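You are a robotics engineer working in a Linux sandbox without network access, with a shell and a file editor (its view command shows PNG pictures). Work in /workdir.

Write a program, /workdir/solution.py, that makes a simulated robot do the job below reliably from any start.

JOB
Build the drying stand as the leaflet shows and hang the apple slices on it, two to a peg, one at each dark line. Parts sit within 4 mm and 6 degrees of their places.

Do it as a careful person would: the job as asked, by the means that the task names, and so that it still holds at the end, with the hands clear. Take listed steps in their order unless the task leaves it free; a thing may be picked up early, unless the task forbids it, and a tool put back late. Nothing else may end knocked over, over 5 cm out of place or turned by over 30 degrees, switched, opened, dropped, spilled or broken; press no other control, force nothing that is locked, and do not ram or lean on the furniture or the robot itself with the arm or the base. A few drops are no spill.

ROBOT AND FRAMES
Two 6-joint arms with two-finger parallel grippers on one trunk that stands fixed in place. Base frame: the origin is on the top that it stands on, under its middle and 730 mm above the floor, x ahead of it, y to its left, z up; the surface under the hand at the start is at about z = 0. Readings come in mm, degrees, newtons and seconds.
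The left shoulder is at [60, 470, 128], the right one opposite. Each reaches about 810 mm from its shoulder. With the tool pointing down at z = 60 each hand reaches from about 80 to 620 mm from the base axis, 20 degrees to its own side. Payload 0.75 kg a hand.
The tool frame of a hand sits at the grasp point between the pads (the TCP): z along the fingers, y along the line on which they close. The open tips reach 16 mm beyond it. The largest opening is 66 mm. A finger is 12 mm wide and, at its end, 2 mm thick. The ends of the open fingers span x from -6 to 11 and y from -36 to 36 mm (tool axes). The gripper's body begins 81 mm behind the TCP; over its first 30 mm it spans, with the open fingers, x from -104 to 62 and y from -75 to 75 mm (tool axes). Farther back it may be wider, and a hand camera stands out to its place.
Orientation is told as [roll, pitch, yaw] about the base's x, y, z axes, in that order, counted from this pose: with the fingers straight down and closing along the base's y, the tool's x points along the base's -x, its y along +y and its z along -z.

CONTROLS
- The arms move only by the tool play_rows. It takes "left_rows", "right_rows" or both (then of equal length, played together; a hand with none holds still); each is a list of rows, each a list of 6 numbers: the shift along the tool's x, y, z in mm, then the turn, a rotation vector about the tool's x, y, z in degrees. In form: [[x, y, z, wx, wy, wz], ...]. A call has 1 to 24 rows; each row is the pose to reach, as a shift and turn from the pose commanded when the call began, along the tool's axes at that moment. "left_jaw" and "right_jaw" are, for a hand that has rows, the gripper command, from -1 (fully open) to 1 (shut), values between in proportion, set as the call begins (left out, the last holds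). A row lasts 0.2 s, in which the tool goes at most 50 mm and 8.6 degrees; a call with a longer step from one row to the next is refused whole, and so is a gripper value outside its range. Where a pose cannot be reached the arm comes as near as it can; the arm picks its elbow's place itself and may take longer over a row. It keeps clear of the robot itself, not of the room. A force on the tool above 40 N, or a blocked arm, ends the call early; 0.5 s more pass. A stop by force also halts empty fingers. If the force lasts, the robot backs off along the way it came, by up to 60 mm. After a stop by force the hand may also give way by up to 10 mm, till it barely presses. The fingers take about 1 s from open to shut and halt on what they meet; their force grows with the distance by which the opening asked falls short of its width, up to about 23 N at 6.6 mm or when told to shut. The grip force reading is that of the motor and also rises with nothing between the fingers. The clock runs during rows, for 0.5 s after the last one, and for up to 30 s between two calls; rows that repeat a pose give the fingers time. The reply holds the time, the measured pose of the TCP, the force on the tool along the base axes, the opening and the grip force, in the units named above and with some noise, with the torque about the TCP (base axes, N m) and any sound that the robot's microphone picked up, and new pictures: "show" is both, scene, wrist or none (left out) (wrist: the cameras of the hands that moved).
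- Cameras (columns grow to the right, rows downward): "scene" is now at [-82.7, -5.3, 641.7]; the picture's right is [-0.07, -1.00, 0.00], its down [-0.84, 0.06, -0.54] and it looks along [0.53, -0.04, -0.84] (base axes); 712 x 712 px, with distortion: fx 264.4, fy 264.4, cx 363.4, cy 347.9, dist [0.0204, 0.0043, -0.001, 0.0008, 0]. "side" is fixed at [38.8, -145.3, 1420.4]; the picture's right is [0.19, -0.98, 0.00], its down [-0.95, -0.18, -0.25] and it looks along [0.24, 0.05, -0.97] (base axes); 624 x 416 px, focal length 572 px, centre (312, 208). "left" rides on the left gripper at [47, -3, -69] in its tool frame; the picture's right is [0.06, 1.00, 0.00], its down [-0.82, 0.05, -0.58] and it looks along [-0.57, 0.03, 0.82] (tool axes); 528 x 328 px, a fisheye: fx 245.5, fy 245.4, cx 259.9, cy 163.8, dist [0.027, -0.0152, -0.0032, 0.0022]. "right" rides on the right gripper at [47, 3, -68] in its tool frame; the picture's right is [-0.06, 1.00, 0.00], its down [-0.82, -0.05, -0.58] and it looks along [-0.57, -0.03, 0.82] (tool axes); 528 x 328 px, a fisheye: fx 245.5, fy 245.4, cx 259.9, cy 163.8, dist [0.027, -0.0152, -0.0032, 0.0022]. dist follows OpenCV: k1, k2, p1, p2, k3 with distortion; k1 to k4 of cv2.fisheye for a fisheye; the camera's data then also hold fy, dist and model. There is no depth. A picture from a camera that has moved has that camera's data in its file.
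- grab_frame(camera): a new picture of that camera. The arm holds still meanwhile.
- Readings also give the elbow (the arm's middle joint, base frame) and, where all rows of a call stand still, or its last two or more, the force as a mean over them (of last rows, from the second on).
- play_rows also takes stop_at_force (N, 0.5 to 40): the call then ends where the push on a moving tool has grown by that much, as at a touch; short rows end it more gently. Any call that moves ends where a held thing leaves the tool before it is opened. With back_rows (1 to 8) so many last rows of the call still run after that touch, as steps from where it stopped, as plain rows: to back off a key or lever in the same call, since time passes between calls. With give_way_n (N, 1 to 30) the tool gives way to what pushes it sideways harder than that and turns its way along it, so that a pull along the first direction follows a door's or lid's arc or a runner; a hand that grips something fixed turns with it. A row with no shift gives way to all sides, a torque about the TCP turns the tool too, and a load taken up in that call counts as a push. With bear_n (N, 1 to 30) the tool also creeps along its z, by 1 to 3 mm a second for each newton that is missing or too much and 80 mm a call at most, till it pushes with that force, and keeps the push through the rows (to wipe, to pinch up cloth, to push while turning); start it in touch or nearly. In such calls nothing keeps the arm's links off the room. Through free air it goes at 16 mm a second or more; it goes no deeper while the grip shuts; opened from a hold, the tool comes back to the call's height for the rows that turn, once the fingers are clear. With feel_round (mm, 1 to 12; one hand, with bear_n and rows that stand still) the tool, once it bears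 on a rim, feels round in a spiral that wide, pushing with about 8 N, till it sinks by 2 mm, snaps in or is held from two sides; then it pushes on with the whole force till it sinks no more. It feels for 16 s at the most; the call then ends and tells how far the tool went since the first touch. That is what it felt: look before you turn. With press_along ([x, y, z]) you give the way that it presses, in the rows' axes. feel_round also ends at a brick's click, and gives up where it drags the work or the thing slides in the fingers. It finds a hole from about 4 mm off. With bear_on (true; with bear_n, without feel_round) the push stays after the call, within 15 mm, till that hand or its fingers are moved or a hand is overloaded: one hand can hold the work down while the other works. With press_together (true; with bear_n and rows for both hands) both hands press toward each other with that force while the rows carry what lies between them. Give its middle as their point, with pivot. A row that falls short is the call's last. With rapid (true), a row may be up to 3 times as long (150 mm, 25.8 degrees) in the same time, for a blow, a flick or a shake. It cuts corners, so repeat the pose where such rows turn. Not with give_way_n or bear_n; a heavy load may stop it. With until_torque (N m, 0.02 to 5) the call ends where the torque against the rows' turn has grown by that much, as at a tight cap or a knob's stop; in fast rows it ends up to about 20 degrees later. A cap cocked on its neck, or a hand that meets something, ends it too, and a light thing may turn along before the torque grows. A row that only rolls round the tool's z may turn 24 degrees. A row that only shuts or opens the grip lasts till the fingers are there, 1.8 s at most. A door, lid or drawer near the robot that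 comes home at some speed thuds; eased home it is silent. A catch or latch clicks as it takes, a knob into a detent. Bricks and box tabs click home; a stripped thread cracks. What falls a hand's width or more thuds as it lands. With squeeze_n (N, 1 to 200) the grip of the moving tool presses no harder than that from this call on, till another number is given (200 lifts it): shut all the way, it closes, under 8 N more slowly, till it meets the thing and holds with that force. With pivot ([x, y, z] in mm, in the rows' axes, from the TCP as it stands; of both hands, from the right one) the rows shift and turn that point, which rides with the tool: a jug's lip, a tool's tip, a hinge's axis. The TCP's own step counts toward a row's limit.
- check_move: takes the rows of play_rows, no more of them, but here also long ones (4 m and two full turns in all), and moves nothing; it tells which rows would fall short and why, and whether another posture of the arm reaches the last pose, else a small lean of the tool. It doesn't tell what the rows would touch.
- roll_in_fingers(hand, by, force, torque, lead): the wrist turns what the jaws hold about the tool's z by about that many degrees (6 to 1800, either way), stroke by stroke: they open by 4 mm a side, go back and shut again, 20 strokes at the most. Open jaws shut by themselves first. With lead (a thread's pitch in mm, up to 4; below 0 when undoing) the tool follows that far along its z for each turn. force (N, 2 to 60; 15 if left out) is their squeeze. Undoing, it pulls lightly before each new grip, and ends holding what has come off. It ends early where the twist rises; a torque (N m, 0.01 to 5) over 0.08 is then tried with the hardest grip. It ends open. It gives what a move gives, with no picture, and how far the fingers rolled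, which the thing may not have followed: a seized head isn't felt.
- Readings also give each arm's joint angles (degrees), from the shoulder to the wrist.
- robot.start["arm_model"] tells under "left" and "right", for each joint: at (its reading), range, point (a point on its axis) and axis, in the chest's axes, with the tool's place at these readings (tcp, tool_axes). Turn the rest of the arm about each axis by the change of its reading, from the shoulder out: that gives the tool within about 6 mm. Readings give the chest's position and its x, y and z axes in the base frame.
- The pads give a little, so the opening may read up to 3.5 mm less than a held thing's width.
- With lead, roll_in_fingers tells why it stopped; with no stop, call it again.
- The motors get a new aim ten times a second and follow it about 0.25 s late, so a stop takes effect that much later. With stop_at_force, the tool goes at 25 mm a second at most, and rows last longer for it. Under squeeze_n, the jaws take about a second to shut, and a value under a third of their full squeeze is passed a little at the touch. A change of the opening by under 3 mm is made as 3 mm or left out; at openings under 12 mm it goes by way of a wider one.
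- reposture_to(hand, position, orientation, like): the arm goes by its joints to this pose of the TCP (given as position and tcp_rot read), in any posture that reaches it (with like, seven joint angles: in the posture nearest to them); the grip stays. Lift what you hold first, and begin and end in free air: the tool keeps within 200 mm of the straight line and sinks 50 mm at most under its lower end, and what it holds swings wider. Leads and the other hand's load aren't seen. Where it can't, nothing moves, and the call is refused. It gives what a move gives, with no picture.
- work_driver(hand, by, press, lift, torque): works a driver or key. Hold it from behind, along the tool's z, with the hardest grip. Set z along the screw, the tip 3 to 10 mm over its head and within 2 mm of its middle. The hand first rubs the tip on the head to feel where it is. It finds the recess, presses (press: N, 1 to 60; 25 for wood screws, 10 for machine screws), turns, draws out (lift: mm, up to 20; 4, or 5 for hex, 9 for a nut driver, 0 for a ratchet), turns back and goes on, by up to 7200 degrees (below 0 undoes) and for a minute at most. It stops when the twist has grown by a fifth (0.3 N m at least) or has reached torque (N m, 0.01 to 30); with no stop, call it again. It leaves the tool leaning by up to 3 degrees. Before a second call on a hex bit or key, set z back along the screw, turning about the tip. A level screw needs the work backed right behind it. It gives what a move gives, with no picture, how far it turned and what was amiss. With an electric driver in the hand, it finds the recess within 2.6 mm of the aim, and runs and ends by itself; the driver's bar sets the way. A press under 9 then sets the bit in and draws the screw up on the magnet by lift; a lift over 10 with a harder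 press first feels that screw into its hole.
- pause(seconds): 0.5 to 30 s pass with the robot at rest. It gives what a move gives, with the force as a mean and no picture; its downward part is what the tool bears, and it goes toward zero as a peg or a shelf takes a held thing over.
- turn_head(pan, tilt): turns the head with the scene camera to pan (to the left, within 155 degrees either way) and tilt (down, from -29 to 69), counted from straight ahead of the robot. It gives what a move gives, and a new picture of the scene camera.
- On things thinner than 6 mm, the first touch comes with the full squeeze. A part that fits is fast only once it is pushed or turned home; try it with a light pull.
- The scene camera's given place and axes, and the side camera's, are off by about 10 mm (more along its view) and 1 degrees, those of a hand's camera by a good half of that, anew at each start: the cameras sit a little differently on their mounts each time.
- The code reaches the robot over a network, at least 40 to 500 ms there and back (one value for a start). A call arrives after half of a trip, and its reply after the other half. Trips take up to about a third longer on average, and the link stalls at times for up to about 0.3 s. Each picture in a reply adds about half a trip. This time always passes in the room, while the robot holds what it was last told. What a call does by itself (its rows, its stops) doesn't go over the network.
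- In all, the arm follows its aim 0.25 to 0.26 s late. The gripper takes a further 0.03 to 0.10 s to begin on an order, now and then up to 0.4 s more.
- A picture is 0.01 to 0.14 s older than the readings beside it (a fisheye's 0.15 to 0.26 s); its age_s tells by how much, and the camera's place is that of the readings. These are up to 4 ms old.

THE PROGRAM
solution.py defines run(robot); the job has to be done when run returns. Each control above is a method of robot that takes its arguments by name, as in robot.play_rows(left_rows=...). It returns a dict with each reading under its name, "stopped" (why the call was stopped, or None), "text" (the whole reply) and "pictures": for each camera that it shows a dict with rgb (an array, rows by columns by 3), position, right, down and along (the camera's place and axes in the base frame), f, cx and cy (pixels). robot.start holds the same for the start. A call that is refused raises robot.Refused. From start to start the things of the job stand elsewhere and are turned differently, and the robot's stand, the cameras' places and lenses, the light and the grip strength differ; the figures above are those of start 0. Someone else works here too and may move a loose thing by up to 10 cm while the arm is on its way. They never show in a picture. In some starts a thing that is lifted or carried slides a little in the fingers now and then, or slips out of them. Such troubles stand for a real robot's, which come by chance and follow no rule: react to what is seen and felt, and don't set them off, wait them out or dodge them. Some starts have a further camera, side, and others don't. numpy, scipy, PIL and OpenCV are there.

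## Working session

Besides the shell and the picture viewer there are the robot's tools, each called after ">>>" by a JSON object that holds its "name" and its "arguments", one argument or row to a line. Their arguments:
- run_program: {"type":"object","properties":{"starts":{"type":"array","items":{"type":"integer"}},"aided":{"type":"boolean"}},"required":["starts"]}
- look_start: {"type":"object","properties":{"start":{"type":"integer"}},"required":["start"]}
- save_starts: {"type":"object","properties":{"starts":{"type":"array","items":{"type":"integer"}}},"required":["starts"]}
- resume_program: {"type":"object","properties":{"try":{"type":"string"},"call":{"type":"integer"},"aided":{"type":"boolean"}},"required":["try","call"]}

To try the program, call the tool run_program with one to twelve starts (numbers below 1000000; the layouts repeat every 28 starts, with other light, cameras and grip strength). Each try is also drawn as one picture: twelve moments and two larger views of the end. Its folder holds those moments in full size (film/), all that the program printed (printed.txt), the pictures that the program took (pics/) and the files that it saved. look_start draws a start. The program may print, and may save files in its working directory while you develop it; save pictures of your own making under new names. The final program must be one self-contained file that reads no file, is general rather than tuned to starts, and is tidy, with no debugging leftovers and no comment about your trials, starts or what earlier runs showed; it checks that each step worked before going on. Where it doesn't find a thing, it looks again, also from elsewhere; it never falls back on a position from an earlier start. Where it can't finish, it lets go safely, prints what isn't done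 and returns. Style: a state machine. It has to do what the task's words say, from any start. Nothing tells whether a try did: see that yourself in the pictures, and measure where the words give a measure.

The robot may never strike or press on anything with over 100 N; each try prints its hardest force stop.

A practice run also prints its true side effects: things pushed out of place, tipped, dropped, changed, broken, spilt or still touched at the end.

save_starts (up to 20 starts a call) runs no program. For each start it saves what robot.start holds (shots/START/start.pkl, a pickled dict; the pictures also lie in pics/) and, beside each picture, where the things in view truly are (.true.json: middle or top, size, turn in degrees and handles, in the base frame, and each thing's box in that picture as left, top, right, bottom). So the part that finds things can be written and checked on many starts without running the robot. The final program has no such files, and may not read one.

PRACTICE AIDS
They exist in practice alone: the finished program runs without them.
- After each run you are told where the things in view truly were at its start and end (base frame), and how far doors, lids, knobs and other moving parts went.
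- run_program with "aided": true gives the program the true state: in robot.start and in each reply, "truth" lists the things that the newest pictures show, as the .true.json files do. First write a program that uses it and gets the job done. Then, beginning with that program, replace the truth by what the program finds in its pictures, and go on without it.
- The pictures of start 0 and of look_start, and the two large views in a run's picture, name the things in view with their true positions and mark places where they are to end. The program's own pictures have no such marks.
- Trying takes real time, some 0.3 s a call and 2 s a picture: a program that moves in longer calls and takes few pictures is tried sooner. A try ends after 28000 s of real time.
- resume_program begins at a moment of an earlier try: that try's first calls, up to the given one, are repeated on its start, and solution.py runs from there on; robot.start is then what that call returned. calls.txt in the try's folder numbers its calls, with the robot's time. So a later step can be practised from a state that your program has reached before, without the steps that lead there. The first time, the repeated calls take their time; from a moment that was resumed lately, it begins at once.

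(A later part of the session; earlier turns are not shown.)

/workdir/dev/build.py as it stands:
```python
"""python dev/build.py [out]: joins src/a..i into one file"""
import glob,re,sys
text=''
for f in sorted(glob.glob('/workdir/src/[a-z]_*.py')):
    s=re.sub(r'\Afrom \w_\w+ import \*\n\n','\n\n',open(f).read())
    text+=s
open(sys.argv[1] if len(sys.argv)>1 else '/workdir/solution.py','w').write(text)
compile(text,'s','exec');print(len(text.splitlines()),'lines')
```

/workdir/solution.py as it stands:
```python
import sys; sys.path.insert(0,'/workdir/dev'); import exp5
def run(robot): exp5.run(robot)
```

```bash
cd /workdir; python dev/build.py; wc solution.py; sed -n 1,420p solution.py
```

```text
2352 lines
  2352  14554 122967 solution.py
"""Builds the apple drying stand and hangs the slices on it.

Lengths are in mm, angles in radians unless named otherwise, poses are 4x4 matrices.
The cameras match edge models of the parts; a Kalman filter turns the matches into the poses
of the parts and the errors of the arms and cameras; a state machine plans and makes the moves.
"""
import collections
import enum
import functools
import itertools

import cv2
import numpy as np
from scipy.optimize import nnls
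from scipy.sparse.csgraph import dijkstra
from scipy.spatial import cKDTree
from scipy.spatial.transform import Rotation

# ---------------------------------------------------------------- geometry

X, Y, Z = 0, 1, 2
DEG = np.pi / 180
RANDOM = np.random.default_rng(1)


def frame(rotation=np.eye(3), position=(0, 0, 0)):
    rotation, position = np.asarray(rotation, float), np.asarray(position, float)
    pose = np.zeros(np.broadcast_shapes(rotation.shape[:-2], position.shape[:-1]) + (4, 4))
    pose[..., :3, :3], pose[..., :3, 3], pose[..., 3, 3] = rotation, position, 1
    return pose


def shift(x=0, y=0, z=0):
    return frame(position=np.stack(np.broadcast_arrays(x, y, z), -1))


def turn(axis, angle):
    pose = np.zeros(np.shape(angle) + (4, 4)) + np.eye(4)
    a, b = (axis + 1) % 3, (axis + 2) % 3
    pose[..., a, a] = pose[..., b, b] = np.cos(angle)
    pose[..., b, a], pose[..., a, b] = np.sin(angle), -np.sin(angle)
    return pose


def inverse(pose):
    back = np.swapaxes(pose[..., :3, :3], -1, -2)
    return frame(back, -(back @ pose[..., :3, 3:])[..., 0])


def carry(pose, points):
    """The points of a frame, told in the frame that its pose is given in."""
    return np.asarray(points, float) @ np.swapaxes(pose[..., :3, :3], -1, -2) + pose[..., None, :3, 3]


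def twist(step):
    """The pose of a shift and a rotation vector."""
    return frame(Rotation.from_rotvec(step[..., 3:]).as_matrix(), step[..., :3])


def untwist(pose):
    return np.r_[pose[:3, 3], Rotation.from_matrix(pose[:3, :3]).as_rotvec()]


def adjoint(pose):
    """Takes a small twist from the pose's own frame to the outer one."""
    rotation, matrix = pose[:3, :3], np.zeros((6, 6))
    matrix[:3, :3] = matrix[3:, 3:] = rotation
    matrix[:3, 3:] = np.cross(pose[:3, 3], rotation.T).T
    return matrix


def spread(shifts, degrees):
    """The covariance of a twist with these standard deviations."""
    return np.diag(np.r_[np.ones(3) * shifts, np.ones(3) * degrees * DEG] ** 2)


def gap(a, b):
    """The distance and the angle in degrees between two poses."""
    step = untwist(inverse(a) @ b)
    return np.linalg.norm(step[:3]), np.linalg.norm(step[3:]) / DEG


def between(a, b, step=8, degrees=3):
    """Evenly spaced poses on the straight way from a (left out) to b."""
    whole = untwist(inverse(a) @ b)
    distance, angle = gap(a, b)
    count = int(max(1, np.ceil(distance / step), np.ceil(angle / degrees)))
    return np.array([a @ twist(whole * (i + 1) / count) for i in range(count)])


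def unit(vectors):
    return vectors / (np.linalg.norm(vectors, axis=-1, keepdims=True) + 1e-12)


# ---------------------------------------------------------------- arm kinematics

HANDS = ("right", "left")
OTHER = {"right": "left", "left": "right"}
SHOULDER = {"right": np.array([60, -470, 128.0]), "left": np.array([60, 470, 128.0])}
MIRROR = {"right": np.ones(6), "left": np.array([-1, 1, 1, -1, 1, -1.0])}
UPPER_ARM, ELBOW_OFFSET, FOREARM, HAND_LENGTH = 300, 59.55, 300, 199.8
JOINT_AXES = (Z, Y, Y, X, Y, X)
JOINT_SEATS = (shift(), shift(), shift(ELBOW_OFFSET, 0, UPPER_ARM) @ turn(Y, -np.pi / 2),
               shift(FOREARM), shift(), shift())
TOOL_SEAT = shift(HAND_LENGTH) @ turn(Y, np.pi / 2)
LOWEST = np.array([-150, -95, 24, -170, 12, -170]) * DEG
HIGHEST = np.array([150, 66, 160, 170, 120, 170]) * DEG
TOOL_DOWN = turn(Y, np.pi)


def links(hand, joints):
    """The frames of the six joints and, last, of the tool."""
    pose, frames = shift(*SHOULDER[hand]), []
    for index, (seat, axis) in enumerate(zip(JOINT_SEATS, JOINT_AXES)):
        pose = pose @ seat @ turn(axis, joints[..., index])
        frames.append(pose)
    return frames + [pose @ TOOL_SEAT]


def forward(hand, joints):
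    return links(hand, joints)[-1]


def jacobian(hand, joints):
    """The tool's twist, in its own frame, for a turn of each joint."""
    *frames, tool = links(hand, joints)
    back = inverse(tool)
    return np.stack([adjoint(back @ f)[:, 3 + axis] for f, axis in zip(frames, JOINT_AXES)], 1)


def solve(hand, tool):
    """The joint angles for tool poses, with the elbow up and the wrist bent down."""
    wrist = tool[..., :3, 3] - HAND_LENGTH * tool[..., :3, 2] - SHOULDER[hand]
    upper, lean = np.hypot(UPPER_ARM, ELBOW_OFFSET), np.arctan2(ELBOW_OFFSET, UPPER_ARM)
    cosine = np.clip(((wrist ** 2).sum(-1) - upper ** 2 - FOREARM ** 2) / (2 * upper * FOREARM), -1, 1)
    bend, waist = np.arccos(cosine), np.arctan2(wrist[..., 1], wrist[..., 0])
    lift = (np.arctan2(np.hypot(wrist[..., 0], wrist[..., 1]), wrist[..., 2]) - lean
            - np.arctan2(FOREARM * np.sin(bend), upper + FOREARM * cosine))
    rest = inverse(turn(Z, waist) @ turn(Y, lift + bend + lean - np.pi / 2)) @ tool @ inverse(TOOL_SEAT)
    return np.stack([waist, lift, bend + lean, np.arctan2(rest[..., 1, 0], -rest[..., 2, 0]),
                     np.arccos(np.clip(rest[..., 0, 0], -1, 1)),
                     np.arctan2(rest[..., 0, 1], rest[..., 0, 2])], -1)


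def leeway(joints):
    """Degrees to the nearest limit of the joints' working ranges; below zero where out of reach.

    Near full stretch a degree of the elbow gains little reach, and so counts less.
    """
    above, below = (joints - LOWEST) / DEG, (HIGHEST - joints) / DEG
    above[..., 2] *= np.clip(0.25 + above[..., 2] / 80, 0.4, 1)
    return np.minimum(above, below).min(-1)


def sag(hand, joints):
    """How far the arm's weight turns each joint off its command."""
    *frames, tool = links(hand, joints)
    elbow, wrist = frames[2][:3, 3], frames[3][:3, 3]
    weights = ((2, 8.0, 0.3 * SHOULDER[hand] + 0.7 * elbow), (3, 7.4, (elbow + wrist) / 2),
               (6, 8.8, carry(tool, [(-10, 0, -110)])[0]))
    torque = np.zeros(6)
    for bearers, weight, middle in weights:
        for j in range(bearers):
            torque[j] += frames[j][:3, JOINT_AXES[j]] @ np.cross(middle - frames[j][:3, 3], (0, 0, -weight))
    return torque / 1000 * np.array([0, 0.135, 0.165, 0.6, 0.3, 0]) * DEG


# ---------------------------------------------------------------- the shapes of the things

TABLE, WOOD, SHADE, BROWN, FLESH, PEEL, BLUE, WHITE, BLACK = range(9)
# For each colour: log(red / green), log(blue / green), and 0.4 log(brightness / the table's).
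TINTS = np.array([(-0.27, -0.02, 0), (0.21, -0.44, 0.2), (0.25, -0.45, -0.2), (0.5, -0.68, 0), (0.03, -0.33, 0.16),
                  (0.7, -0.4, 0), (-0.5, 0.65, -0.25), (0, 0, 0.36), (0, 0, -0.36)], np.float32)

BOARD_TOP, SOCKET_TOP, SOCKET_Y = 25, 58, 55
MAST_HEIGHT, FORK_FLOOR = 145, 115
HOLES = (-125, -45, 45, 125)
PEG_RADIUS, PEG_LENGTH, TENON, DARK_LINES = 5.5, 112, 22, (36, 82)
SLICE_RADIUS, CORE_RADIUS, SLICE_HALF = 31.2, 11.3, 4
REST_SLOTS = (-63, -21, 21, 63)
RACK_SLOTS = tuple(itertools.product((-40, 40), (-66, -22, 22, 66)))


class Shape:
    """A thing's solids, and points along the edges that a picture may show of them.

    A point with a radius stands for a rounded edge or a rod, whose outline depends on the view.
    A point with an inward direction borders a patch of its own colour; one with an outward direction
    shows from that side only. Rods and rings lie along y.
    """

    def __init__(self, colour):
        self.colour = colour
        self.boxes, self.rods, self.pieces = [], [], []
        self.edge(np.zeros((0, 3)), 0)

    def box(self, x, y, z):
        self.boxes.append(np.array([sorted(x), sorted(y), sorted(z)], float).T)

    def edge(self, points, along, colour=None, inward=0, radius=0, slope=0, outward=0):
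        ones, threes = np.ones(len(points), int), np.ones((len(points), 3))
        self.pieces.append((points, along * threes, (colour or self.colour) * ones, inward * threes,
                            radius * ones, slope * ones, outward * threes, len(self.pieces) * ones))

    def line(self, a, b, **details):
        a, b = np.array(a, float), np.array(b, float)
        length = np.linalg.norm(b - a)
        steps = np.linspace(1.5, length - 1.5, max(1, int(length / 1.5) - 1))
        self.edge(a + steps[:, None] * unit(b - a), unit(b - a), **details)

    def rectangle(self, x, y, z, hollow=False):
        corners = np.array([(x[0], y[0], z), (x[1], y[0], z), (x[1], y[1], z), (x[0], y[1], z)])
        for a, b in zip(corners, np.roll(corners, 1, 0)):
            self.line(a, b, **(dict(colour=SHADE, inward=unit(corners.mean(0) - (a + b) / 2)) if hollow else {}))

    def posts(self, x, y, z):
        for at in itertools.product(x, y):
            self.line((*at, z[0]), (*at, z[1]))

    def rounded_box(self, x, y, z, radius):
        self.box(*[(low + 0.3 * radius, high - 0.3 * radius) for low, high in (x, y, z)])
        low, high = np.array([x, y, z], float).T + [[radius], [-radius]]
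        for axis, signs in itertools.product(range(3), itertools.product((-1, 1), repeat=2)):
            outward = np.insert(signs, axis, 0)
            self.line(np.where(outward > 0, high, low), np.where(outward < 0, low, high),
                      radius=radius, outward=outward)

    def ring(self, middle, radius, hollow=False, **details):
        angles = np.linspace(0, 2 * np.pi, max(20, int(radius * 5)), endpoint=False)
        spokes = np.c_[np.cos(angles), 0 * angles, np.sin(angles)]
        self.edge(middle + radius * spokes, np.cross(spokes, (0, 1, 0)),
                  **(dict(colour=SHADE, inward=-spokes) if hollow else details))

    def band(self, y, half, radius, colour):
        for side in (-1, 1):
            self.ring((0, y + side * half, 0), radius, colour=colour, inward=(0, -side, 0))

    def flanks(self, y, radii, colour=None):
        share = np.linspace(0, 1, max(3, int((y[1] - y[0]) / 1.5) + 1))[1:-1]
        points = np.outer(y[0] + share * (y[1] - y[0]), (0, 1, 0))
        for side in (1, -1):
            self.edge(points, (0, 1, 0), colour, radius=side * (radii[0] + share * (radii[1] - radii[0])),
                      slope=(radii[1] - radii[0]) / (y[1] - y[0]))

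    def finish(self):
        (self.points, self.along, self.colours, self.inward, self.radius, self.slope, self.outward,
         self.piece) = [np.concatenate(column) for column in zip(*self.pieces)]
        self.boxes = np.array(self.boxes).reshape(-1, 2, 3)
        rods = [[(-r, y0, -r), (r, y1, r)] for y0, y1, r, _ in self.rods]
        self.hull = np.concatenate([self.boxes, np.array(rods, float).reshape(-1, 2, 3)])
        spots = np.r_[self.hull.reshape(-1, 3), self.points]
        self.bounds = np.array([spots.min(0), spots.max(0)])
        self.middle, self.size = self.bounds.mean(0), np.linalg.norm(np.ptp(self.bounds, axis=0)) / 2
        return self

    def distance(self, points):
        """How far points lie outside the solids; below zero inside."""
        points = points[..., None, :]
        beyond = [np.maximum(self.boxes[:, 0] - points, points - self.boxes[:, 1])]
        for y0, y1, radius, core in self.rods:
            spoke = np.hypot(points[..., X], points[..., Z])
            beyond.append(np.stack([np.maximum(spoke - radius, core - spoke if core else -radius),
                                    np.maximum(y0 - points[..., Y], points[..., Y] - y1), 0 * spoke - radius], -1))
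        beyond = np.concatenate(beyond, -2)
        return (np.linalg.norm(np.maximum(beyond, 0), axis=-1) + np.minimum(beyond.max(-1), 0)).min(-1)

    def filling(self, count):
        """Points spread at random through the solids."""
        points = RANDOM.uniform(*self.bounds, (30 * count, 3))
        return points[self.distance(points) < 0][:count]

    def outline(self, eye):
        """The edge points and their directions as seen from the eye, and which of them apply."""
        points, along = self.points.copy(), self.along.copy()
        valid = ~self.outward.any(1) | ((unit(eye - points) * self.outward).sum(1) > 0.2)
        curved = self.radius != 0
        radius, slope, outward = self.radius[curved], self.slope[curved], self.outward[curved]
        sight = eye - points[curved]
        ahead = (sight * along[curved]).sum(1)
        sight -= ahead[:, None] * along[curved]
        cosine = (abs(radius) + slope * ahead) / (np.linalg.norm(sight, axis=1) + 1e-9)
        side = np.cross(along[curved], unit(sight))
        side *= np.sign(np.where(outward.any(1), (side * outward).sum(1), radius))[:, None]
        normal = unit(sight) * cosine[:, None] + side * np.sqrt(np.maximum(1 - cosine ** 2, 0))[:, None]
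        valid[curved] = (abs(cosine) < 1) & (normal * outward >= 0).all(1)
        points[curved] += abs(radius)[:, None] * normal
        along[curved] += slope[:, None] * normal
        return points, along, valid

    def cast(self, eye, rays, shrink=0):
        """How far each ray from the eye goes till it meets a solid."""
        rays = np.where(abs(rays) < 1e-9, 1e-9, rays)
        a = (self.boxes[:, 0] + shrink - eye) / rays[:, None]
        b = (self.boxes[:, 1] - shrink - eye) / rays[:, None]
        enter, leave = np.minimum(a, b).max(2), np.maximum(a, b).min(2)
        depth = np.where((enter < leave) & (enter > 0), enter, np.inf).min(1, initial=np.inf)
        square = rays[:, X] ** 2 + rays[:, Z] ** 2
        nearest = -(eye[X] * rays[:, X] + eye[Z] * rays[:, Z]) / square
        miss = eye[X] ** 2 + eye[Z] ** 2 - nearest ** 2 * square
        for y0, y1, radius, core in self.rods:
            a, b = (y0 + shrink - eye[Y]) / rays[:, Y], (y1 - shrink - eye[Y]) / rays[:, Y]
            half = np.sqrt(np.maximum((radius - shrink) ** 2 - miss, 0) / square)
            enter = np.maximum(np.minimum(a, b), nearest - half)
            leave = np.minimum(np.maximum(a, b), nearest + half)
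            if core:
                half = np.sqrt(np.maximum((core + shrink) ** 2 - miss, 0) / square)
                enter = np.where(abs(enter - nearest) < half, nearest + half, enter)
            depth = np.minimum(depth, np.where((enter < leave) & (enter > 0), enter, np.inf))
        return depth


def foot_shape():
    """The origin is under the board's middle; the pegs will point to -y."""
    shape = Shape(WOOD)
    shape.rounded_box((-160, 160), (-85, 85), (0, BOARD_TOP), 5.6)
    shape.box((-150, 150), (-75, 75), (0, BOARD_TOP))
    x, y, z = (-22.4, 22.4), (SOCKET_Y - 28.4, SOCKET_Y + 28.4), (BOARD_TOP, SOCKET_TOP)
    for side in (-1, 1):
        for chamfer in (0, 1.8):
            height = (BOARD_TOP, SOCKET_TOP - 2 + chamfer / 0.9)
            shape.box((side * (12.4 + chamfer), side * 22.4), y, height)
            shape.box(x, (SOCKET_Y + side * (18.4 + chamfer), SOCKET_Y + side * 28.4), height)
    shape.rectangle(x, y, SOCKET_TOP)
    shape.posts(x, y, z)
    shape.rectangle((-14.2, 14.2), (SOCKET_Y - 20.2, SOCKET_Y + 20.2), SOCKET_TOP)
    shape.rectangle((-12.4, 12.4), (SOCKET_Y - 18.4, SOCKET_Y + 18.4), SOCKET_TOP - 2, hollow=True)
    return shape.finish()


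def mast_shape():
    """The origin is under the mast; the fork is open along x. Its prongs taper, and are chamfered on the inside."""
    shape, x, y, chamfer, tip = Shape(WOOD), (-12, 12), (-18, 18), MAST_HEIGHT - 3, 10.9
    shape.box(x, y, (0, FORK_FLOOR))
    shape.rectangle(x, y, 0)
    shape.posts(x, y, (0, FORK_FLOOR))
    shape.posts(x, (-7.4, 7.4), (FORK_FLOOR, chamfer))
    for side in (-1, 1):
        shape.box(x, (side * 7.4, side * 9), (FORK_FLOOR - 1, chamfer))
        for half, height in ((11.8, 10), (11.45, 20), (11.1, 30)):
            shape.box((-half, half), (side * 8.8, side * 18), (FORK_FLOOR - 1, FORK_FLOOR + height))
        shape.rectangle((-tip, tip), (side * 8.8, side * 18), MAST_HEIGHT)
        shape.line((side * 12, -7.4, FORK_FLOOR), (side * 12, 7.4, FORK_FLOOR))
        for face in y:
            shape.line((side * 12, face, FORK_FLOOR), (side * tip, face, MAST_HEIGHT))
    return shape.finish()


def bar_shape():
    """The origin is in the middle of the waist; the holes run along y."""
    shape, y, z = Shape(WOOD), (-12, 12), (-15, 15)
    shape.box((-14, 14), (-7, 7), z)
    for side in (-1, 1):
        shape.box((side * 12.5, side * 150), y, z)
        shape.posts((side * 12.5, side * 150), y, z)
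        for height in z:
            shape.line((-12.5, side * 7, height), (12.5, side * 7, height))
            shape.line((side * 150, -12, height), (side * 150, 12, height))
            for face in (-1, 1):
                shape.line((side * 12.5, face * 12, height), (side * 150, face * 12, height))
                shape.line((side * 12.5, face * 7, height), (side * 12.5, face * 12, height))
        for x in HOLES:
            shape.ring((x, side * 12, 0), 4.1, hollow=True)
    return shape.finish()


def peg_shape():
    """The origin is in the shoulder; the tenon points to +y."""
    shape = Shape(WOOD)
    shape.rods = [(5 - PEG_LENGTH, 0, PEG_RADIUS, 0), (-PEG_LENGTH, 0, 3, 0), (-1, TENON - 3, 4, 0), (0, TENON, 2, 0)]
    shape.flanks((-PEG_LENGTH, 5 - PEG_LENGTH), (3, PEG_RADIUS))
    shape.flanks((5 - PEG_LENGTH, 0), (PEG_RADIUS, PEG_RADIUS))
    shape.flanks((0, TENON - 3), (4, 4))
    shape.flanks((TENON - 3, TENON), (4, 2))
    for y, radius in ((-PEG_LENGTH, 3), (0, PEG_RADIUS), (TENON, 2)):
        shape.ring((0, y, 0), radius)
    for line in DARK_LINES:
        shape.band(-line, 0.9, PEG_RADIUS, SHADE)
    return shape.finish()


def slice_shape():
    shape = Shape(FLESH)
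    shape.rods = [(-SLICE_HALF, SLICE_HALF, SLICE_RADIUS, CORE_RADIUS)]
    shape.flanks((-SLICE_HALF, SLICE_HALF), (SLICE_RADIUS, SLICE_RADIUS), PEEL)
    shape.band(0, 2.75, SLICE_RADIUS, PEEL)
    for side in (-1, 1):
        for radius in (SLICE_RADIUS, CORE_RADIUS):
            shape.ring((0, side * SLICE_HALF, 0), radius, outward=(0, side, 0))
    return shape.finish()


def rest_shape():
    """The pegs lie along y."""
    shape = Shape(BROWN)
    shape.rounded_box((-85, 85), (-50, 50), (0, 7.7), 2)
    ends = [-85] + [x + side * 7.3 for x in REST_SLOTS for side in (-1, 1)] + [85]
    for rail in ((-44.5, -34.4), (34.4, 44.5)):
        shape.box((-85, 85), rail, (0, 21))
        for tooth in zip(ends[::2], ends[1::2]):
            shape.box(tooth, rail, (16, 28))
            shape.rectangle(tooth, rail, 28)
    return shape.finish()


def rack_shape():
    """The slices face along y."""
    shape = Shape(BLUE)
    shape.rounded_box((-80, 80), (-85, 85), (0, 7), 1.5)
    for x, y in RACK_SLOTS:
        for side in (-1, 1):
            shape.box((x - 32.5, x + 32.5), (y + side * 5, y + side * 8), (0, 24))
    return shape.finish()


def leaflet_shape():
    """A tent whose ridge runs along x."""
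    shape = Shape(WHITE)
    for level in range(10):
        half = 96.5 * (1 - level / 10)
        shape.box((-210, 210), (-half, half), (26.5 * level, 26.5 * (level + 1)))
```

```bash
cd /workdir; grep -n -i -B12 -A12 "stop" runs/043_start18/log.txt | cut -c1-260 | head -120; du -sh runs; df -h /workdir | tail -1
```

```text
483-== c276 t582 real643 PICK peg0 hole 4 None
484-      c278 r moved 195.6 miss 1.22 mm 0.29 deg [ 0.06 -0.24  0.32 -0.17 -0.15  0.39] [-1 -1  1 -1 -1 -1]
485-   m287 c279 r p0:0.99
486-      c280 r moved 35.1 miss 0.97 mm 0.44 deg [-0.05  0.12 -0.07 -0.01  0.33 -0.25] [-1  1  1  1 -1 -1]
487-   m288 c281 r p0:0.99
488-      c282 r moved 16.0 miss 0.85 mm 0.23 deg [-0.05  0.01  0.08  0.26 -0.01 -0.19] [ 0  1  1 -1 -1  1]
489-      c283 r moved 3.2 miss 4.69 mm 0.25 deg [ 0.01 -0.61 -0.36  0.07  0.76  0.07] [-1  1  1 -1 -1  1]
490-      c284 r moved 0.3 miss 4.67 mm 0.31 deg [ 0.01 -0.61 -0.34  0.11  0.64 -0.06] [ 0  1  1 -1 -1 -1]
491-      c285 r moved 0.2 miss 4.62 mm 0.54 deg [ 0.02 -0.71 -0.19  0.08  0.37 -0.12] [ 0  1  1 -1 -1  0]
492-      c286 r moved 0.1 miss 4.60 mm 0.55 deg [ 0.   -0.71 -0.19  0.09  0.37  0.05] [-1  1  1 -1 -1  1]
493-      c287 r moved 0.3 miss 4.60 mm 0.63 deg [ 0.14 -0.7  -0.18 -0.15  0.27  0.26] [ 0  1  1 -1 -1  0]
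494-      c288 r moved 0.3 miss 4.85 mm 0.67 deg [ 0.04 -0.73 -0.19  0.01  0.26 -0.05] [-1  1  1  1 -1 -1]
495:Trouble in PICK: the right arm was stopped: stopped in row 2 (right hand): the force on the tool passed its limit at 43 N (the readings are from after the stop); the commanded pose is now the measured one
496-== c289 t610 real667 RECOVER peg0 hole 4 None
497-      c294 r moved 38.4 miss 11.68 mm 0.94 deg [ 0.05  1.53  0.79 -0.11 -1.39  0.05] [ 1 -1 -1  1  1  0]
498-      c296 r moved 287.5 miss 0.95 mm 0.22 deg [ 0.03  0.02  0.    0.15 -0.19  0.06] [-1 -1 -1  1  1  1]
499-== c297 t627 real680 SURVEY peg0 hole 4 None
500-   m289 c298 s foot:0.99 mast:0.92 bar:0.90 p1:0.89 p2:0.80 p3:0.80
501-   m290 c298 s rack:0.95 s0:0.88 s1:0.80 s2:0.87 s3:0.94 s4:0.85 s5:0.77 s6:0.84 s7:0.71
502-   m291 c298 s rest:0.84
503-== c298 t627 real683 CHOOSE peg0 hole 4 None
504-== c298 t627 real683 SEEK peg0 hole 4 None
505-      c301 r moved 204.5 miss 7.87 mm 1.03 deg [-0.03  1.24  0.24 -0.16 -0.5  -0.3 ] [ 1  1  1  0 -1  1]
506-   m292 c302 r 
507-   m293 c302 r rack:0.88 s0:0.85 s1:0.87 s2:0.92 s3:0.96 s4:0.92 s5:0.81 s6:0.82 s7:0.82
9.7G	runs
/dev/vda        252G   12G   70G  15% /
```

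```bash
cd /workdir; sed -n 420,900p solution.py
```

```text
        shape.box((-210, 210), (-half, half), (26.5 * level, 26.5 * (level + 1)))
    shape.rectangle((-210, 210), (-96.5, 96.5), 0)
    for x, y in itertools.product((-210, 210), (-96.5, 96.5)):
        shape.line((x, y, 0), (x, 0, 265))
    return shape.finish()


SHAPES = {"foot": foot_shape(), "mast": mast_shape(), "bar": bar_shape(), "peg": peg_shape(),
          "slice": slice_shape(), "rest": rest_shape(), "rack": rack_shape(), "leaflet": leaflet_shape()}

# Each edge of a finger: its two ends, and the way from it into the finger.
FINGER_EDGES = np.array([
    [(-2.3, 0.3, 12.2), (-20.7, 5.45, -38.8), (0, 1, 0)], [(14.5, 15.2, -13.3), (8.85, 3.1, 14.8), (-1, 0, 0)],
    [(6.9, 4.8, -25.3), (10.0, 6.5, -41.9), (1, 0, 0)], [(10.5, 6.55, -43.4), (15.8, 7.2, -49.1), (1, 0, 1)],
    [(12.2, 7.8, -55.9), (5.8, 7.6, -56.0), (0, 0, -1)]])
FINGER_HIDES = np.array([
    [(-30, 8, -65), (-5, 0, 14), (5.5, -0.3, 17), (8.5, 2.2, 17), (20, 27, -40), (20, 70, -55), (-30, 70, -75)],
    [(-30, 8, -65), (21, 6, -42), (24, 6, -45), (24, 27, -45), (24, 70, -55), (0, 70, -75), (-30, 70, -75)]])


def on_finger(points, side, opening):
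    """Points of a finger, told from its inner face, in the tool's frame."""
    return (np.asarray(points, float) + (0, opening / 2, 0)) * (1, side, 1)


def open_fingers_shape(opening):
    shape = Shape(TABLE)
    for side, (a, b, inward) in itertools.product((-1, 1), FINGER_EDGES):
        shape.line(*on_finger((a, b), side, opening), colour=BLACK, inward=inward * (1, side, 1))
    return shape.finish()


def finger_section(depth):
    """The span in x and in y of a finger, so far behind its tip."""
    return (-5 - 0.3 * depth, 7 + 0.2 * depth), (0.1 * depth, 2 + 0.43 * depth)


@functools.lru_cache(None)
def gripper_shape(opening):
    shape, depths = Shape(BLACK), (0, 6, 14, 24, 36, 52, 72, 90)
    for side, (near, far) in itertools.product((-1, 1), zip(depths, depths[1:])):
        x, y = finger_section(min(far, 72))
        across = side * (opening / 2 + np.array([0.1 * near, y[1]]))
        shape.box((x[0], x[1] + 12 * (far == 72)), across, (16 - near, 16 - far))
    shape.box((-33, 33), (-78, 78), (-104, -72))
    shape.box((-115, 66), (-24, 24), (-145, -92))
    shape.box((33, 66), (-16, 16), (-95, -62))
    shape.box((-40, 40), (-40, 40), (-235, -100))
    return shape.finish()


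def block_shape(*boxes, colour=BLACK):
    shape = Shape(colour)
    for box in boxes:
        shape.box(*box)
    return shape.finish()


UPPER_ARM_SHAPE = block_shape(((-35, 35), (-45, 45), (0, 340)), ((0, 95), (-45, 45), (250, 345)))
FOREARM_SHAPE = block_shape(((-40, 320), (-38, 38), (-38, 38)))
TRUNK_SHAPE = block_shape(((-60, 35), (-40, 40), (0, 200)), ((-130, 10), (-45, 45), (200, 560)),
                          *[((-140, 150), (y - 100, y + 100), (0, 25)) for y in (-470, 470)],
                          *[((-10, 130), (y - 70, y + 70), (0, 170)) for y in (-470, 470)])


def kind_of(name):
    return name.rstrip("0123456789")


# ---------------------------------------------------------------- pictures and edges

def tint(rgb):
    logs = np.log(rgb + 5)
    return np.stack([logs[..., 0] - logs[..., 1], logs[..., 2] - logs[..., 1],
                     0.4 * np.log((rgb.mean(-1) + 5) / 88)], -1)


def sample(image, pixels):
    """The image's values at these pixels, interpolated."""
    flat = pixels.astype(np.float32).reshape(len(pixels), -1, 2)
    values = cv2.remap(image, flat, None, cv2.INTER_LINEAR, borderMode=cv2.BORDER_REPLICATE)
    return values.reshape(pixels.shape[:-1] + image.shape[2:])


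class Picture:
    """A picture with its lens, and a mask of what the robot hides in it."""

    def __init__(self, data):
        self.rgb = np.asarray(data["rgb"], np.float32)
        self.focal = np.array([data["f"], data.get("fy", data["f"])])
        self.centre = np.array([data["cx"], data["cy"]])
        self.lens = np.array(data.get("dist", np.zeros(5)), float)
        self.fisheye = data.get("model") == "fisheye"
        left, _, right = np.linalg.svd(np.c_[data["right"], data["down"], data["along"]])
        self.pose = frame(left @ right, data["position"])
        self.hidden = np.zeros(self.rgb.shape[:2], np.uint8)
        self.blurred = {}

    def tints(self, blur):
        if blur not in self.blurred:
            self.blurred[blur] = tint(cv2.GaussianBlur(self.rgb, (0, 0), blur)).astype(np.float32)
        return self.blurred[blur]

    def pixels(self, points):
        """Where points of the camera's frame show."""
        k = self.lens
        if self.fisheye:
            radius = np.linalg.norm(points[..., :2], axis=-1, keepdims=True) + 1e-9
            angle = np.arctan2(radius, points[..., 2:])
            flat = points[..., :2] / radius * angle * np.polyval([*k[3::-1], 1], np.minimum(angle, 1.3) ** 2)
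        else:
            flat = points[..., :2] / np.maximum(points[..., 2:], 1e-3)
            square = np.minimum((flat ** 2).sum(-1, keepdims=True), 5)
            flat = (flat * (np.polyval([k[4], k[1], k[0], 1], square) + 2 * (flat @ k[[3, 2]])[..., None])
                    + square * k[[3, 2]])
        return flat * self.focal + self.centre

    def rays(self, pixels):
        flat = (pixels - self.centre) / self.focal
        for _ in range(5):
            size = np.linalg.norm(flat, axis=-1, keepdims=True) + 1e-9
            rays = np.concatenate([flat, size / np.tan(size) if self.fisheye else np.ones_like(size)], -1)
            flat = flat + (pixels - self.pixels(rays)) / self.focal
        return unit(rays)

    def shows(self, points):
        """Which points of the camera's frame lie in the picture, clear of the mask."""
        pixels = self.pixels(points)
        clipped = np.clip(pixels, 4, np.array(self.hidden.shape[::-1]) - 5)
        inside = (points[..., Z] > 8) & (clipped == pixels).all(-1)
        if self.fisheye:
            inside &= np.linalg.norm(pixels - self.centre, axis=-1) < self.hidden.shape[1] / 2 - 12
        return inside & (self.hidden[clipped[..., 1].astype(int), clipped[..., 0].astype(int)] == 0)

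    def hide_fingers(self, view, opening):
        mask = np.zeros_like(self.hidden)
        height, width = mask.shape
        for side, corners in itertools.product((-1, 1), FINGER_HIDES):
            corners = on_finger(corners, side, opening)
            rim = np.concatenate([np.linspace(a, b, 8) for a, b in zip(corners[:-1], corners[1:])])
            rim = self.pixels(carry(view, rim))
            rim = np.r_[rim, [(width / 2 + side * width, 2 * height), (rim[0, 0], 2 * height)]]
            cv2.fillPoly(mask, [rim.astype(np.int32)], 1)
        self.hidden |= cv2.dilate(mask, np.ones((7, 7), np.uint8))


def slice_slide(picture, view):
    """How far a slice that is seen edge on has slid in its plane, if the two ends of its peel show."""
    eye = inverse(view)[:3, 3]
    if abs(eye[Y]) > 15:
        return None
    eye, beyond = eye * (1, 0, 1), np.arange(-80, 81) * 0.1 * DEG
    ahead, half = np.arctan2(-eye[X], -eye[Z]), np.arcsin(min(SLICE_RADIUS / np.linalg.norm(eye), 0.9))
    rim = eye + SLICE_RADIUS / np.tan(half) * turn(Y, ahead + np.outer((-1, 1), half + beyond))[..., None, :3, Z]
    profile = sample(picture.rgb, picture.pixels(carry(view, rim + np.linspace((0, -1.5, 0), (0, 1.5, 0), 7)))).mean(2)
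    red, beyond = tint(profile)[..., 0], beyond[6:-6]
    like_peel = np.clip((red[:, :-12] - red[:, 12:]) / 0.1, 0, 1) * np.clip(red[:, :-12] / 0.2 - 1, 0.3, 1)
    score = np.linalg.norm(profile[:, 9:-3] - profile[:, 3:-9], axis=2) * like_peel * np.exp(-(beyond / (5 * DEG)) ** 2)
    if score.max(1).min() < 15:
        return None
    first, second = beyond[score.argmax(1)]
    if min(first, second) > -1.05 * DEG:
        return np.zeros(3)
    return eye + SLICE_RADIUS / np.sin(half + (first + second) / 2) * turn(Y, ahead + (second - first) / 2)[:3, Z]


def cast(bodies, rays, shrink=0):
    """For rays of the camera: the depth and the number of the first body met (-1 for none)."""
    depth, first = np.full(len(rays), np.inf), np.full(len(rays), -1)
    for number, (shape, view) in enumerate(bodies):
        middle = carry(view, [shape.middle])[0]
        near = np.nonzero(middle @ middle - np.maximum(rays @ middle, 0) ** 2 < shape.size ** 2)[0]
        if len(near):
            reach = shape.cast(inverse(view)[:3, 3], rays[near] @ view[:3, :3], shrink)
            closer = reach < depth[near]
            depth[near[closer]], first[near[closer]] = reach[closer], number
    return depth, first


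class Edges:
    """The edge points that a picture should show of the first bodies of a list.

    Each has a normal that points out of its colour, the step in tint expected across it,
    its motion in the picture for a twist of its body, and how much it tells if it doesn't show.
    """

    def __init__(self, picture, bodies, count):
        self.picture = picture
        parts = [self.project(number, *bodies[number]) for number in range(count)]
        self.body, self.piece, colour, points, self.pixels, self.normal, marked, depth, self.motion = [
            np.concatenate(column) for column in zip(*parts)]
        self.range = np.linalg.norm(points, axis=1)
        narrow, dark = marked & (depth * self.range < 0.2 * picture.focal[0]), colour == SHADE
        for side in (-3, 3):
            narrow[dark] |= cast(bodies, picture.rays(self.pixels + side * self.normal)[dark])[1] != self.body[dark]
        clear = cast(bodies, unit(points), 0.25)[0] > self.range - 0.3
        inner, outer = [cast(bodies, picture.rays(self.pixels + side * self.normal))[1] for side in (-1.5, 1.5)]
        flip = ~marked & (inner != self.body)
        self.normal[flip] *= -1
        clear &= ~flip | (outer == self.body)
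        beyond = np.where(marked, self.body, np.where(flip, inner, outer))
        self.step = TINTS[colour] - TINTS[np.array([shape.colour for shape, _ in bodies] + [WHITE])[beyond]]
        self.telling = np.select([narrow, beyond < 0], [0.1, 0.3], 1)
        for name in ("body", "piece", "pixels", "normal", "motion", "range", "step", "telling"):
            setattr(self, name, getattr(self, name)[clear])
        self.contrast = np.linalg.norm(self.step, axis=1)
        self.across = np.einsum("ni,nij->nj", self.normal, self.motion)

    def project(self, number, shape, view):
        points, along, valid = shape.outline(inverse(view)[:3, 3])
        seen, rotation = carry(view, points), view[:3, :3]
        pixels = self.picture.pixels(seen)
        tangent = self.picture.pixels(seen + along @ rotation.T * 0.1) - pixels
        stride = np.maximum(1, np.round(0.25 / (np.linalg.norm(tangent, axis=1) + 1e-6))).astype(int)
        keep = valid & self.picture.shows(seen) & (np.arange(len(points)) % stride == 0)
        points, seen, pixels, inward = points[keep], seen[keep], pixels[keep], shape.inward[keep]
        slide = np.stack([self.picture.pixels(seen + 0.01 * axis) - pixels for axis in rotation.T], 2) / 0.01
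        normal = unit(tangent[keep]) @ np.array([[0, 1.0], [-1, 0]])
        depth = np.einsum("ni,nij,nj->n", normal, slide, inward)
        normal[depth > 0] *= -1
        return (np.full(len(points), number), shape.piece[keep] + 1000 * number, shape.colours[keep], seen, pixels,
                normal, inward.any(1), abs(depth), np.concatenate([slide, np.cross(points[:, None], slide)], 2))

    def agreement(self, step):
        """From 0 to 1: how well steps in tint (points, tries, 3) fit the expected ones."""
        signed = np.einsum("nmc,nc->nm", step, self.step) / (0.45 * self.contrast ** 2 + 1e-6)[:, None]
        plain = np.exp(-(step[..., :2] ** 2).sum(-1) / 0.09)
        return np.where(self.contrast[:, None] > 0.1, np.clip(signed, 0, 1), plain)

    def measure(self, reach):
        """The offset along each normal to the best edge within reach, and that edge's strength."""
        steps = np.arange(-reach - 2.5, reach + 2.6, 0.5)
        tangent = self.normal @ np.array([[0, -1.0], [1, 0]])
        grid = (self.pixels[:, None, None] + steps[:, None, None] * self.normal[:, None, None]
                + np.array([-1.5, -0.5, 0.5, 1.5])[:, None] * tangent[:, None, None])
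        profile = sample(self.picture.rgb, grid).mean(2)
        slope = np.linalg.norm(profile[:, 6:-2] - profile[:, 2:-6], axis=2)
        tints = tint(profile)
        strength = (slope * self.agreement(tints[:, :-8] - tints[:, 8:]))[:, 1:-1]
        before, at, after, steps = slope[:, :-2], slope[:, 1:-1], slope[:, 2:], steps[5:-5]
        strength = strength * ((at >= before) & (at > after))
        best = (np.sqrt(strength) * np.exp(-(steps / reach) ** 2)).argmax(1)
        before, at, after, strength = [a[np.arange(len(best)), best] for a in (before, at, after, strength)]
        return steps[best] + np.clip((before - after) / np.minimum(before + after - 2 * at, -1e-6) / 4, -0.3, 0.3), strength

    def crowded(self):
        """Which points have a parallel edge close by that could be taken for them."""
        a, b = cKDTree(self.pixels).query_pairs(5.5, output_type="ndarray").T
        facing = (self.normal[a] * self.normal[b]).sum(1)
        apart = abs(((self.pixels[a] - self.pixels[b]) * self.normal[a]).sum(1))
        close = (abs(facing) > 0.9) & (apart > 0.8) & (apart < 3.5)
        crowded = np.zeros(len(self.pixels), bool)
        for one, other in ((a, b), (b, a)):
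            alike = (self.step[one] * self.step[other]).sum(1) * facing > 0.3 * self.contrast[one] ** 2
            crowded[one[close & (alike | (self.contrast[one] < 0.1))]] = True
        return crowded

    def search(self, root):
        """Random search, from coarse to fine, for the bodies' twists; root @ root.T is their covariance."""
        pick = np.nonzero(self.contrast > 0.1)[0]
        pick = pick[::max(1, len(pick) // 200)]
        if len(pick) < 8:
            return np.zeros(len(root))
        motion = self.motion[pick] @ root.reshape(-1, 6, len(root))[self.body[pick]]
        sizes, ways = np.linalg.eigh(np.einsum("nia,nib->ab", motion, motion) / len(pick))
        sizes, ways = np.sqrt(np.maximum(sizes[-7:], 1e-9)), ways[:, -7:]
        motion, normal = motion @ ways, self.normal[pick, None]
        expected = self.step[pick] / (0.6 * self.contrast[pick, None] ** 2)
        tries = np.r_[[0 * sizes], RANDOM.normal(0, 1.2, (1500, len(sizes)))]
        for scale in (8, 4, 4, 2, 2, 1, 1):
            if scale > sizes[-1]:
                continue
            tints = self.picture.tints(0.4 + 0.5 * scale)
            pixels = self.pixels[pick, None] + np.swapaxes(motion @ tries.T, 1, 2)
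            step = sample(tints, pixels - (scale + 0.5) * normal) - sample(tints, pixels + (scale + 0.5) * normal)
            score = np.clip(np.einsum("nmc,nc->nm", step, expected), -0.3, 1).mean(0) - 0.004 * (tries ** 2).sum(1)
            best = tries[np.argsort(-score)[:20]]
            jitter = RANDOM.normal(size=(500, len(sizes))) * np.minimum(0.5, 0.45 * scale / sizes)
            tries = np.r_[best, np.repeat(best, 25, 0) + jitter]
        return root @ ways @ tries[0]

    def information(self, offset, weight, count):
        """The normal equations for the bodies' twists. Each model edge may be off as a whole by a little."""
        rows = np.zeros((len(offset), count, 6))
        rows[np.arange(len(offset)), self.body] = self.across
        rows = np.c_[rows.reshape(len(offset), -1), offset]
        member = np.unique(self.piece)[:, None] == self.piece
        bias = 0.2 ** 2 + (0.12 * self.picture.focal[0] * member.sum(1) / (member @ self.range)) ** 2
        sums = member @ (rows * weight[:, None])
        normal = rows.T * weight @ rows - sums.T / (1 / bias + member @ weight) @ sums
        return normal[:-1, :-1], normal[:-1, -1]


# ---------------------------------------------------------------- what is known of the room

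STRAY = spread(0.6, 0.15)
ARM_ERROR = np.r_[np.array([1, 1, 1, 1.3, 1.6, 2]) * DEG, np.full(12, 0.4 * DEG), np.full(6, 0.3),
                  1, 1, 1, np.full(3, 0.3 * DEG), np.sqrt(np.diag(STRAY))]
MODEL_ERROR = spread(0.08, 0.06)
IN_PLACE = 0.55


class World:
    """A Kalman filter over the arms' errors and the poses of cameras and things, each on its parent."""

    def __init__(self):
        self.cov, self.slot = np.zeros((0, 0)), {}
        self.parent, self.seat = {}, {}
        self.head, self.joints, self.opening = np.eye(4), {}, {}
        self.lay_table(2000.0 * np.array([(-1, -1), (-1, 1), (1, 1), (1, -1)]))
        self.error = {hand: np.zeros(len(ARM_ERROR)) for hand in HANDS}
        for hand in HANDS:
            self.reset(hand, np.diag(ARM_ERROR ** 2))

    def lay_table(self, outline):
        """Takes these for the corners of the table top."""
        self.outline = outline
        self.table = block_shape((*np.sort(outline, 0).reshape(2, 2, 2).mean(1).T, (-40, -10)), colour=TABLE)

    def reset(self, name, cov):
        if name not in self.slot:
            self.slot[name] = slice(len(self.cov), len(self.cov) + len(cov))
            self.cov = np.pad(self.cov, (0, len(cov)))
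        slot = self.slot[name]
        self.cov[slot] = self.cov[:, slot] = 0
        self.cov[slot, slot] = cov

    def put(self, name, parent, seat, cov):
        """Takes it that a thing sits so on its parent (None for the table)."""
        self.parent[name], self.seat[name] = parent, seat
        self.reset(name, cov)

    def loosen(self, name, cov):
        end = self.slot[name].stop
        self.cov[end - 6:end, end - 6:end] += cov

    def turn_round(self, name):
        """Turns a thing half round about its z, with all that is known of its place."""
        half, slot = turn(Z, np.pi), self.slot[name]
        self.seat[name] = self.seat[name] @ half
        self.cov[slot] = adjoint(half) @ self.cov[slot]
        self.cov[:, slot] = self.cov[:, slot] @ adjoint(half).T

    def children(self, name):
        return [child for child in self.things() if self.parent[child] == name]

    def family(self, name):
        return [name] + [member for child in self.children(name) for member in self.family(child)]

    def things(self):
        return [name for name in self.seat if kind_of(name) in SHAPES]

    def read_joints(self, hand, joints):
        """The arm's unmodelled error fades, and a new one grows, as it moves on."""
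        if hand in self.joints:
            distance, angle = gap(forward(hand, self.joints[hand]), forward(hand, joints))
            kept, end = np.exp(-(distance + 3.5 * angle) / 150), self.slot[hand].stop
            self.error[hand] = np.r_[self.error[hand][:-6], kept * self.error[hand][-6:]]
            self.cov[end - 6:end] *= kept
            self.cov[:, end - 6:end] *= kept
            self.loosen(hand, (1 - kept ** 2) * STRAY)
        self.joints[hand] = joints

    @staticmethod
    def error_terms(hand, joints):
        return np.hstack([np.diag(term) for term in (np.ones(6), np.sin(joints), np.cos(joints), sag(hand, joints))])

    def true_tool(self, hand, joints):
        """Where the tool truly is when the joints read so."""
        error, stand = self.error[hand], shift(*SHOULDER[hand])
        tool = forward(hand, joints + self.error_terms(hand, joints) @ error[:-12])
        return stand @ twist(error[-12:-6]) @ inverse(stand) @ tool @ twist(error[-6:])

    def joints_for(self, hand, tool):
        """What the joints must read for the tool to be truly there."""
        joints = solve(hand, tool)
        for _ in range(4):
            step = np.linalg.solve(jacobian(hand, joints) + 1e-9 * np.eye(6),
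                                   untwist(inverse(self.true_tool(hand, joints)) @ tool))
            joints = joints + np.clip(step, -0.3, 0.3)
        return joints

    def pose(self, name):
        if name in HANDS:
            return self.true_tool(name, self.joints[name])
        if name in (None, "head"):
            return self.head if name else np.eye(4)
        return self.pose(self.parent[name]) @ self.seat[name]

    def poses(self, names):
        known = {}

        def pose(name):
            if name not in known:
                known[name] = pose(self.parent[name]) @ self.seat[name] if name in self.seat else self.pose(name)
            return known[name]

        return [pose(name) for name in names]

    def sensitivity(self, name):
        """The twist of a pose, in its own frame, for each error of the filter."""
        if name in self.seat:
            matrix = adjoint(inverse(self.seat[name])) @ self.sensitivity(self.parent[name])
            matrix[:, self.slot[name]] = np.eye(6)
            return matrix
        matrix = np.zeros((6, len(self.cov)))
        if name in HANDS:
            joints = self.joints[name]
            stand = inverse(forward(name, joints)) @ shift(*SHOULDER[name])
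            matrix[:, self.slot[name]] = np.c_[jacobian(name, joints) @ self.error_terms(name, joints),
                                               adjoint(stand), np.eye(6)]
        return matrix

    def relative_sensitivity(self, names, base):
        own, (base_pose, *poses) = self.sensitivity(base), self.poses([base] + names)
        return np.concatenate([self.sensitivity(name) - adjoint(inverse(pose) @ base_pose) @ own
                               for name, pose in zip(names, poses)])

    def state(self):
        return dict(self.parent), dict(self.seat), dict(self.error), dict(self.slot), self.cov.copy()

    def restore(self, state):
        *tables, cov = state
        self.parent, self.seat, self.error, self.slot = map(dict, tables)
        self.cov = cov.copy()

    def correct(self, state, change):
        _, seats, errors, _, _ = state
        self.seat = {name: seat @ twist(change[self.slot[name]]) for name, seat in seats.items()}
        self.error = {hand: error + change[self.slot[hand]] for hand, error in errors.items()}

    def has_room(self, kind, pose, others):
        """Whether a thing could be there without lying within these others or within the table."""
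        points = carry(pose, SHAPES[kind].filling(150))
        depths = [SHAPES[kind_of(name)].distance(carry(inverse(at), points)) for name, at in zip(others, self.poses(others))]
        return (np.min([points[:, Z], *depths], 0) < -1.5).mean() < 0.04

    def arm_bodies(self, hand):
        tool = self.pose(hand)
        frames = links(hand, solve(hand, tool))
        return [(gripper_shape(round(self.opening[hand])), tool), (UPPER_ARM_SHAPE, frames[1]), (FOREARM_SHAPE, frames[2])]

    def bodies(self, camera, names):
        """Shapes and poses in the camera's frame: first those named, then all that may lie before or behind them."""
        names = names + [name for name in self.things() if name not in names]
        eye, *poses = self.poses([camera] + names)
        bodies = [(open_fingers_shape(self.opening[name]) if name in HANDS else SHAPES[kind_of(name)], pose)
                  for name, pose in zip(names, poses)]
        bodies += [body for hand in self.joints if hand != self.parent[camera] for body in self.arm_bodies(hand)]
        return [(shape, inverse(eye) @ pose) for shape, pose in bodies + [(self.table, np.eye(4))]]

    def match(self, camera, picture, names, least=IN_PLACE):
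        """Fits the things to the picture and learns from those that show where they should.

        Returns, for each thing with enough of its edges in view, the share of them that was found.
        """
        start, count = self.state(), len(names)
        matrix = self.relative_sensitivity(names, camera)
        prior = matrix @ self.cov @ matrix.T + np.kron(np.eye(count), MODEL_ERROR)
        edges = Edges(picture, self.bodies(camera, names), count)
        if len(edges.body) < 8:
            return {}
        firmness = np.linalg.inv(prior)
        gain = self.cov @ matrix.T @ firmness
        change, support, trusted = gain @ edges.search(np.linalg.cholesky(prior)), {}, np.ones(count)
        for reach in (5, 3, 2, 2):
            self.correct(start, change)
            edges = Edges(picture, self.bodies(camera, names), count)
            if len(edges.body) < 8:
                self.restore(start)
                return {}
            offset, strength = edges.measure(reach)
            worth = np.minimum(strength / 25, 1) ** 2 * np.where(edges.crowded(), 0.1, 1) / 0.5 ** 2
            so_far, residual = matrix @ change, offset
            for _ in range(4):
                weight = worth * trusted[edges.body] / (1 + (residual / (0.3 * reach)) ** 2) ** 1.5
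                normal, right = edges.information(offset, weight, count)
                twists = np.linalg.solve(normal + firmness, right + normal @ so_far)
                residual = offset - (edges.across * (twists - so_far).reshape(count, 6)[edges.body]).sum(1)
            change = gain @ twists
            if reach == 2:
```

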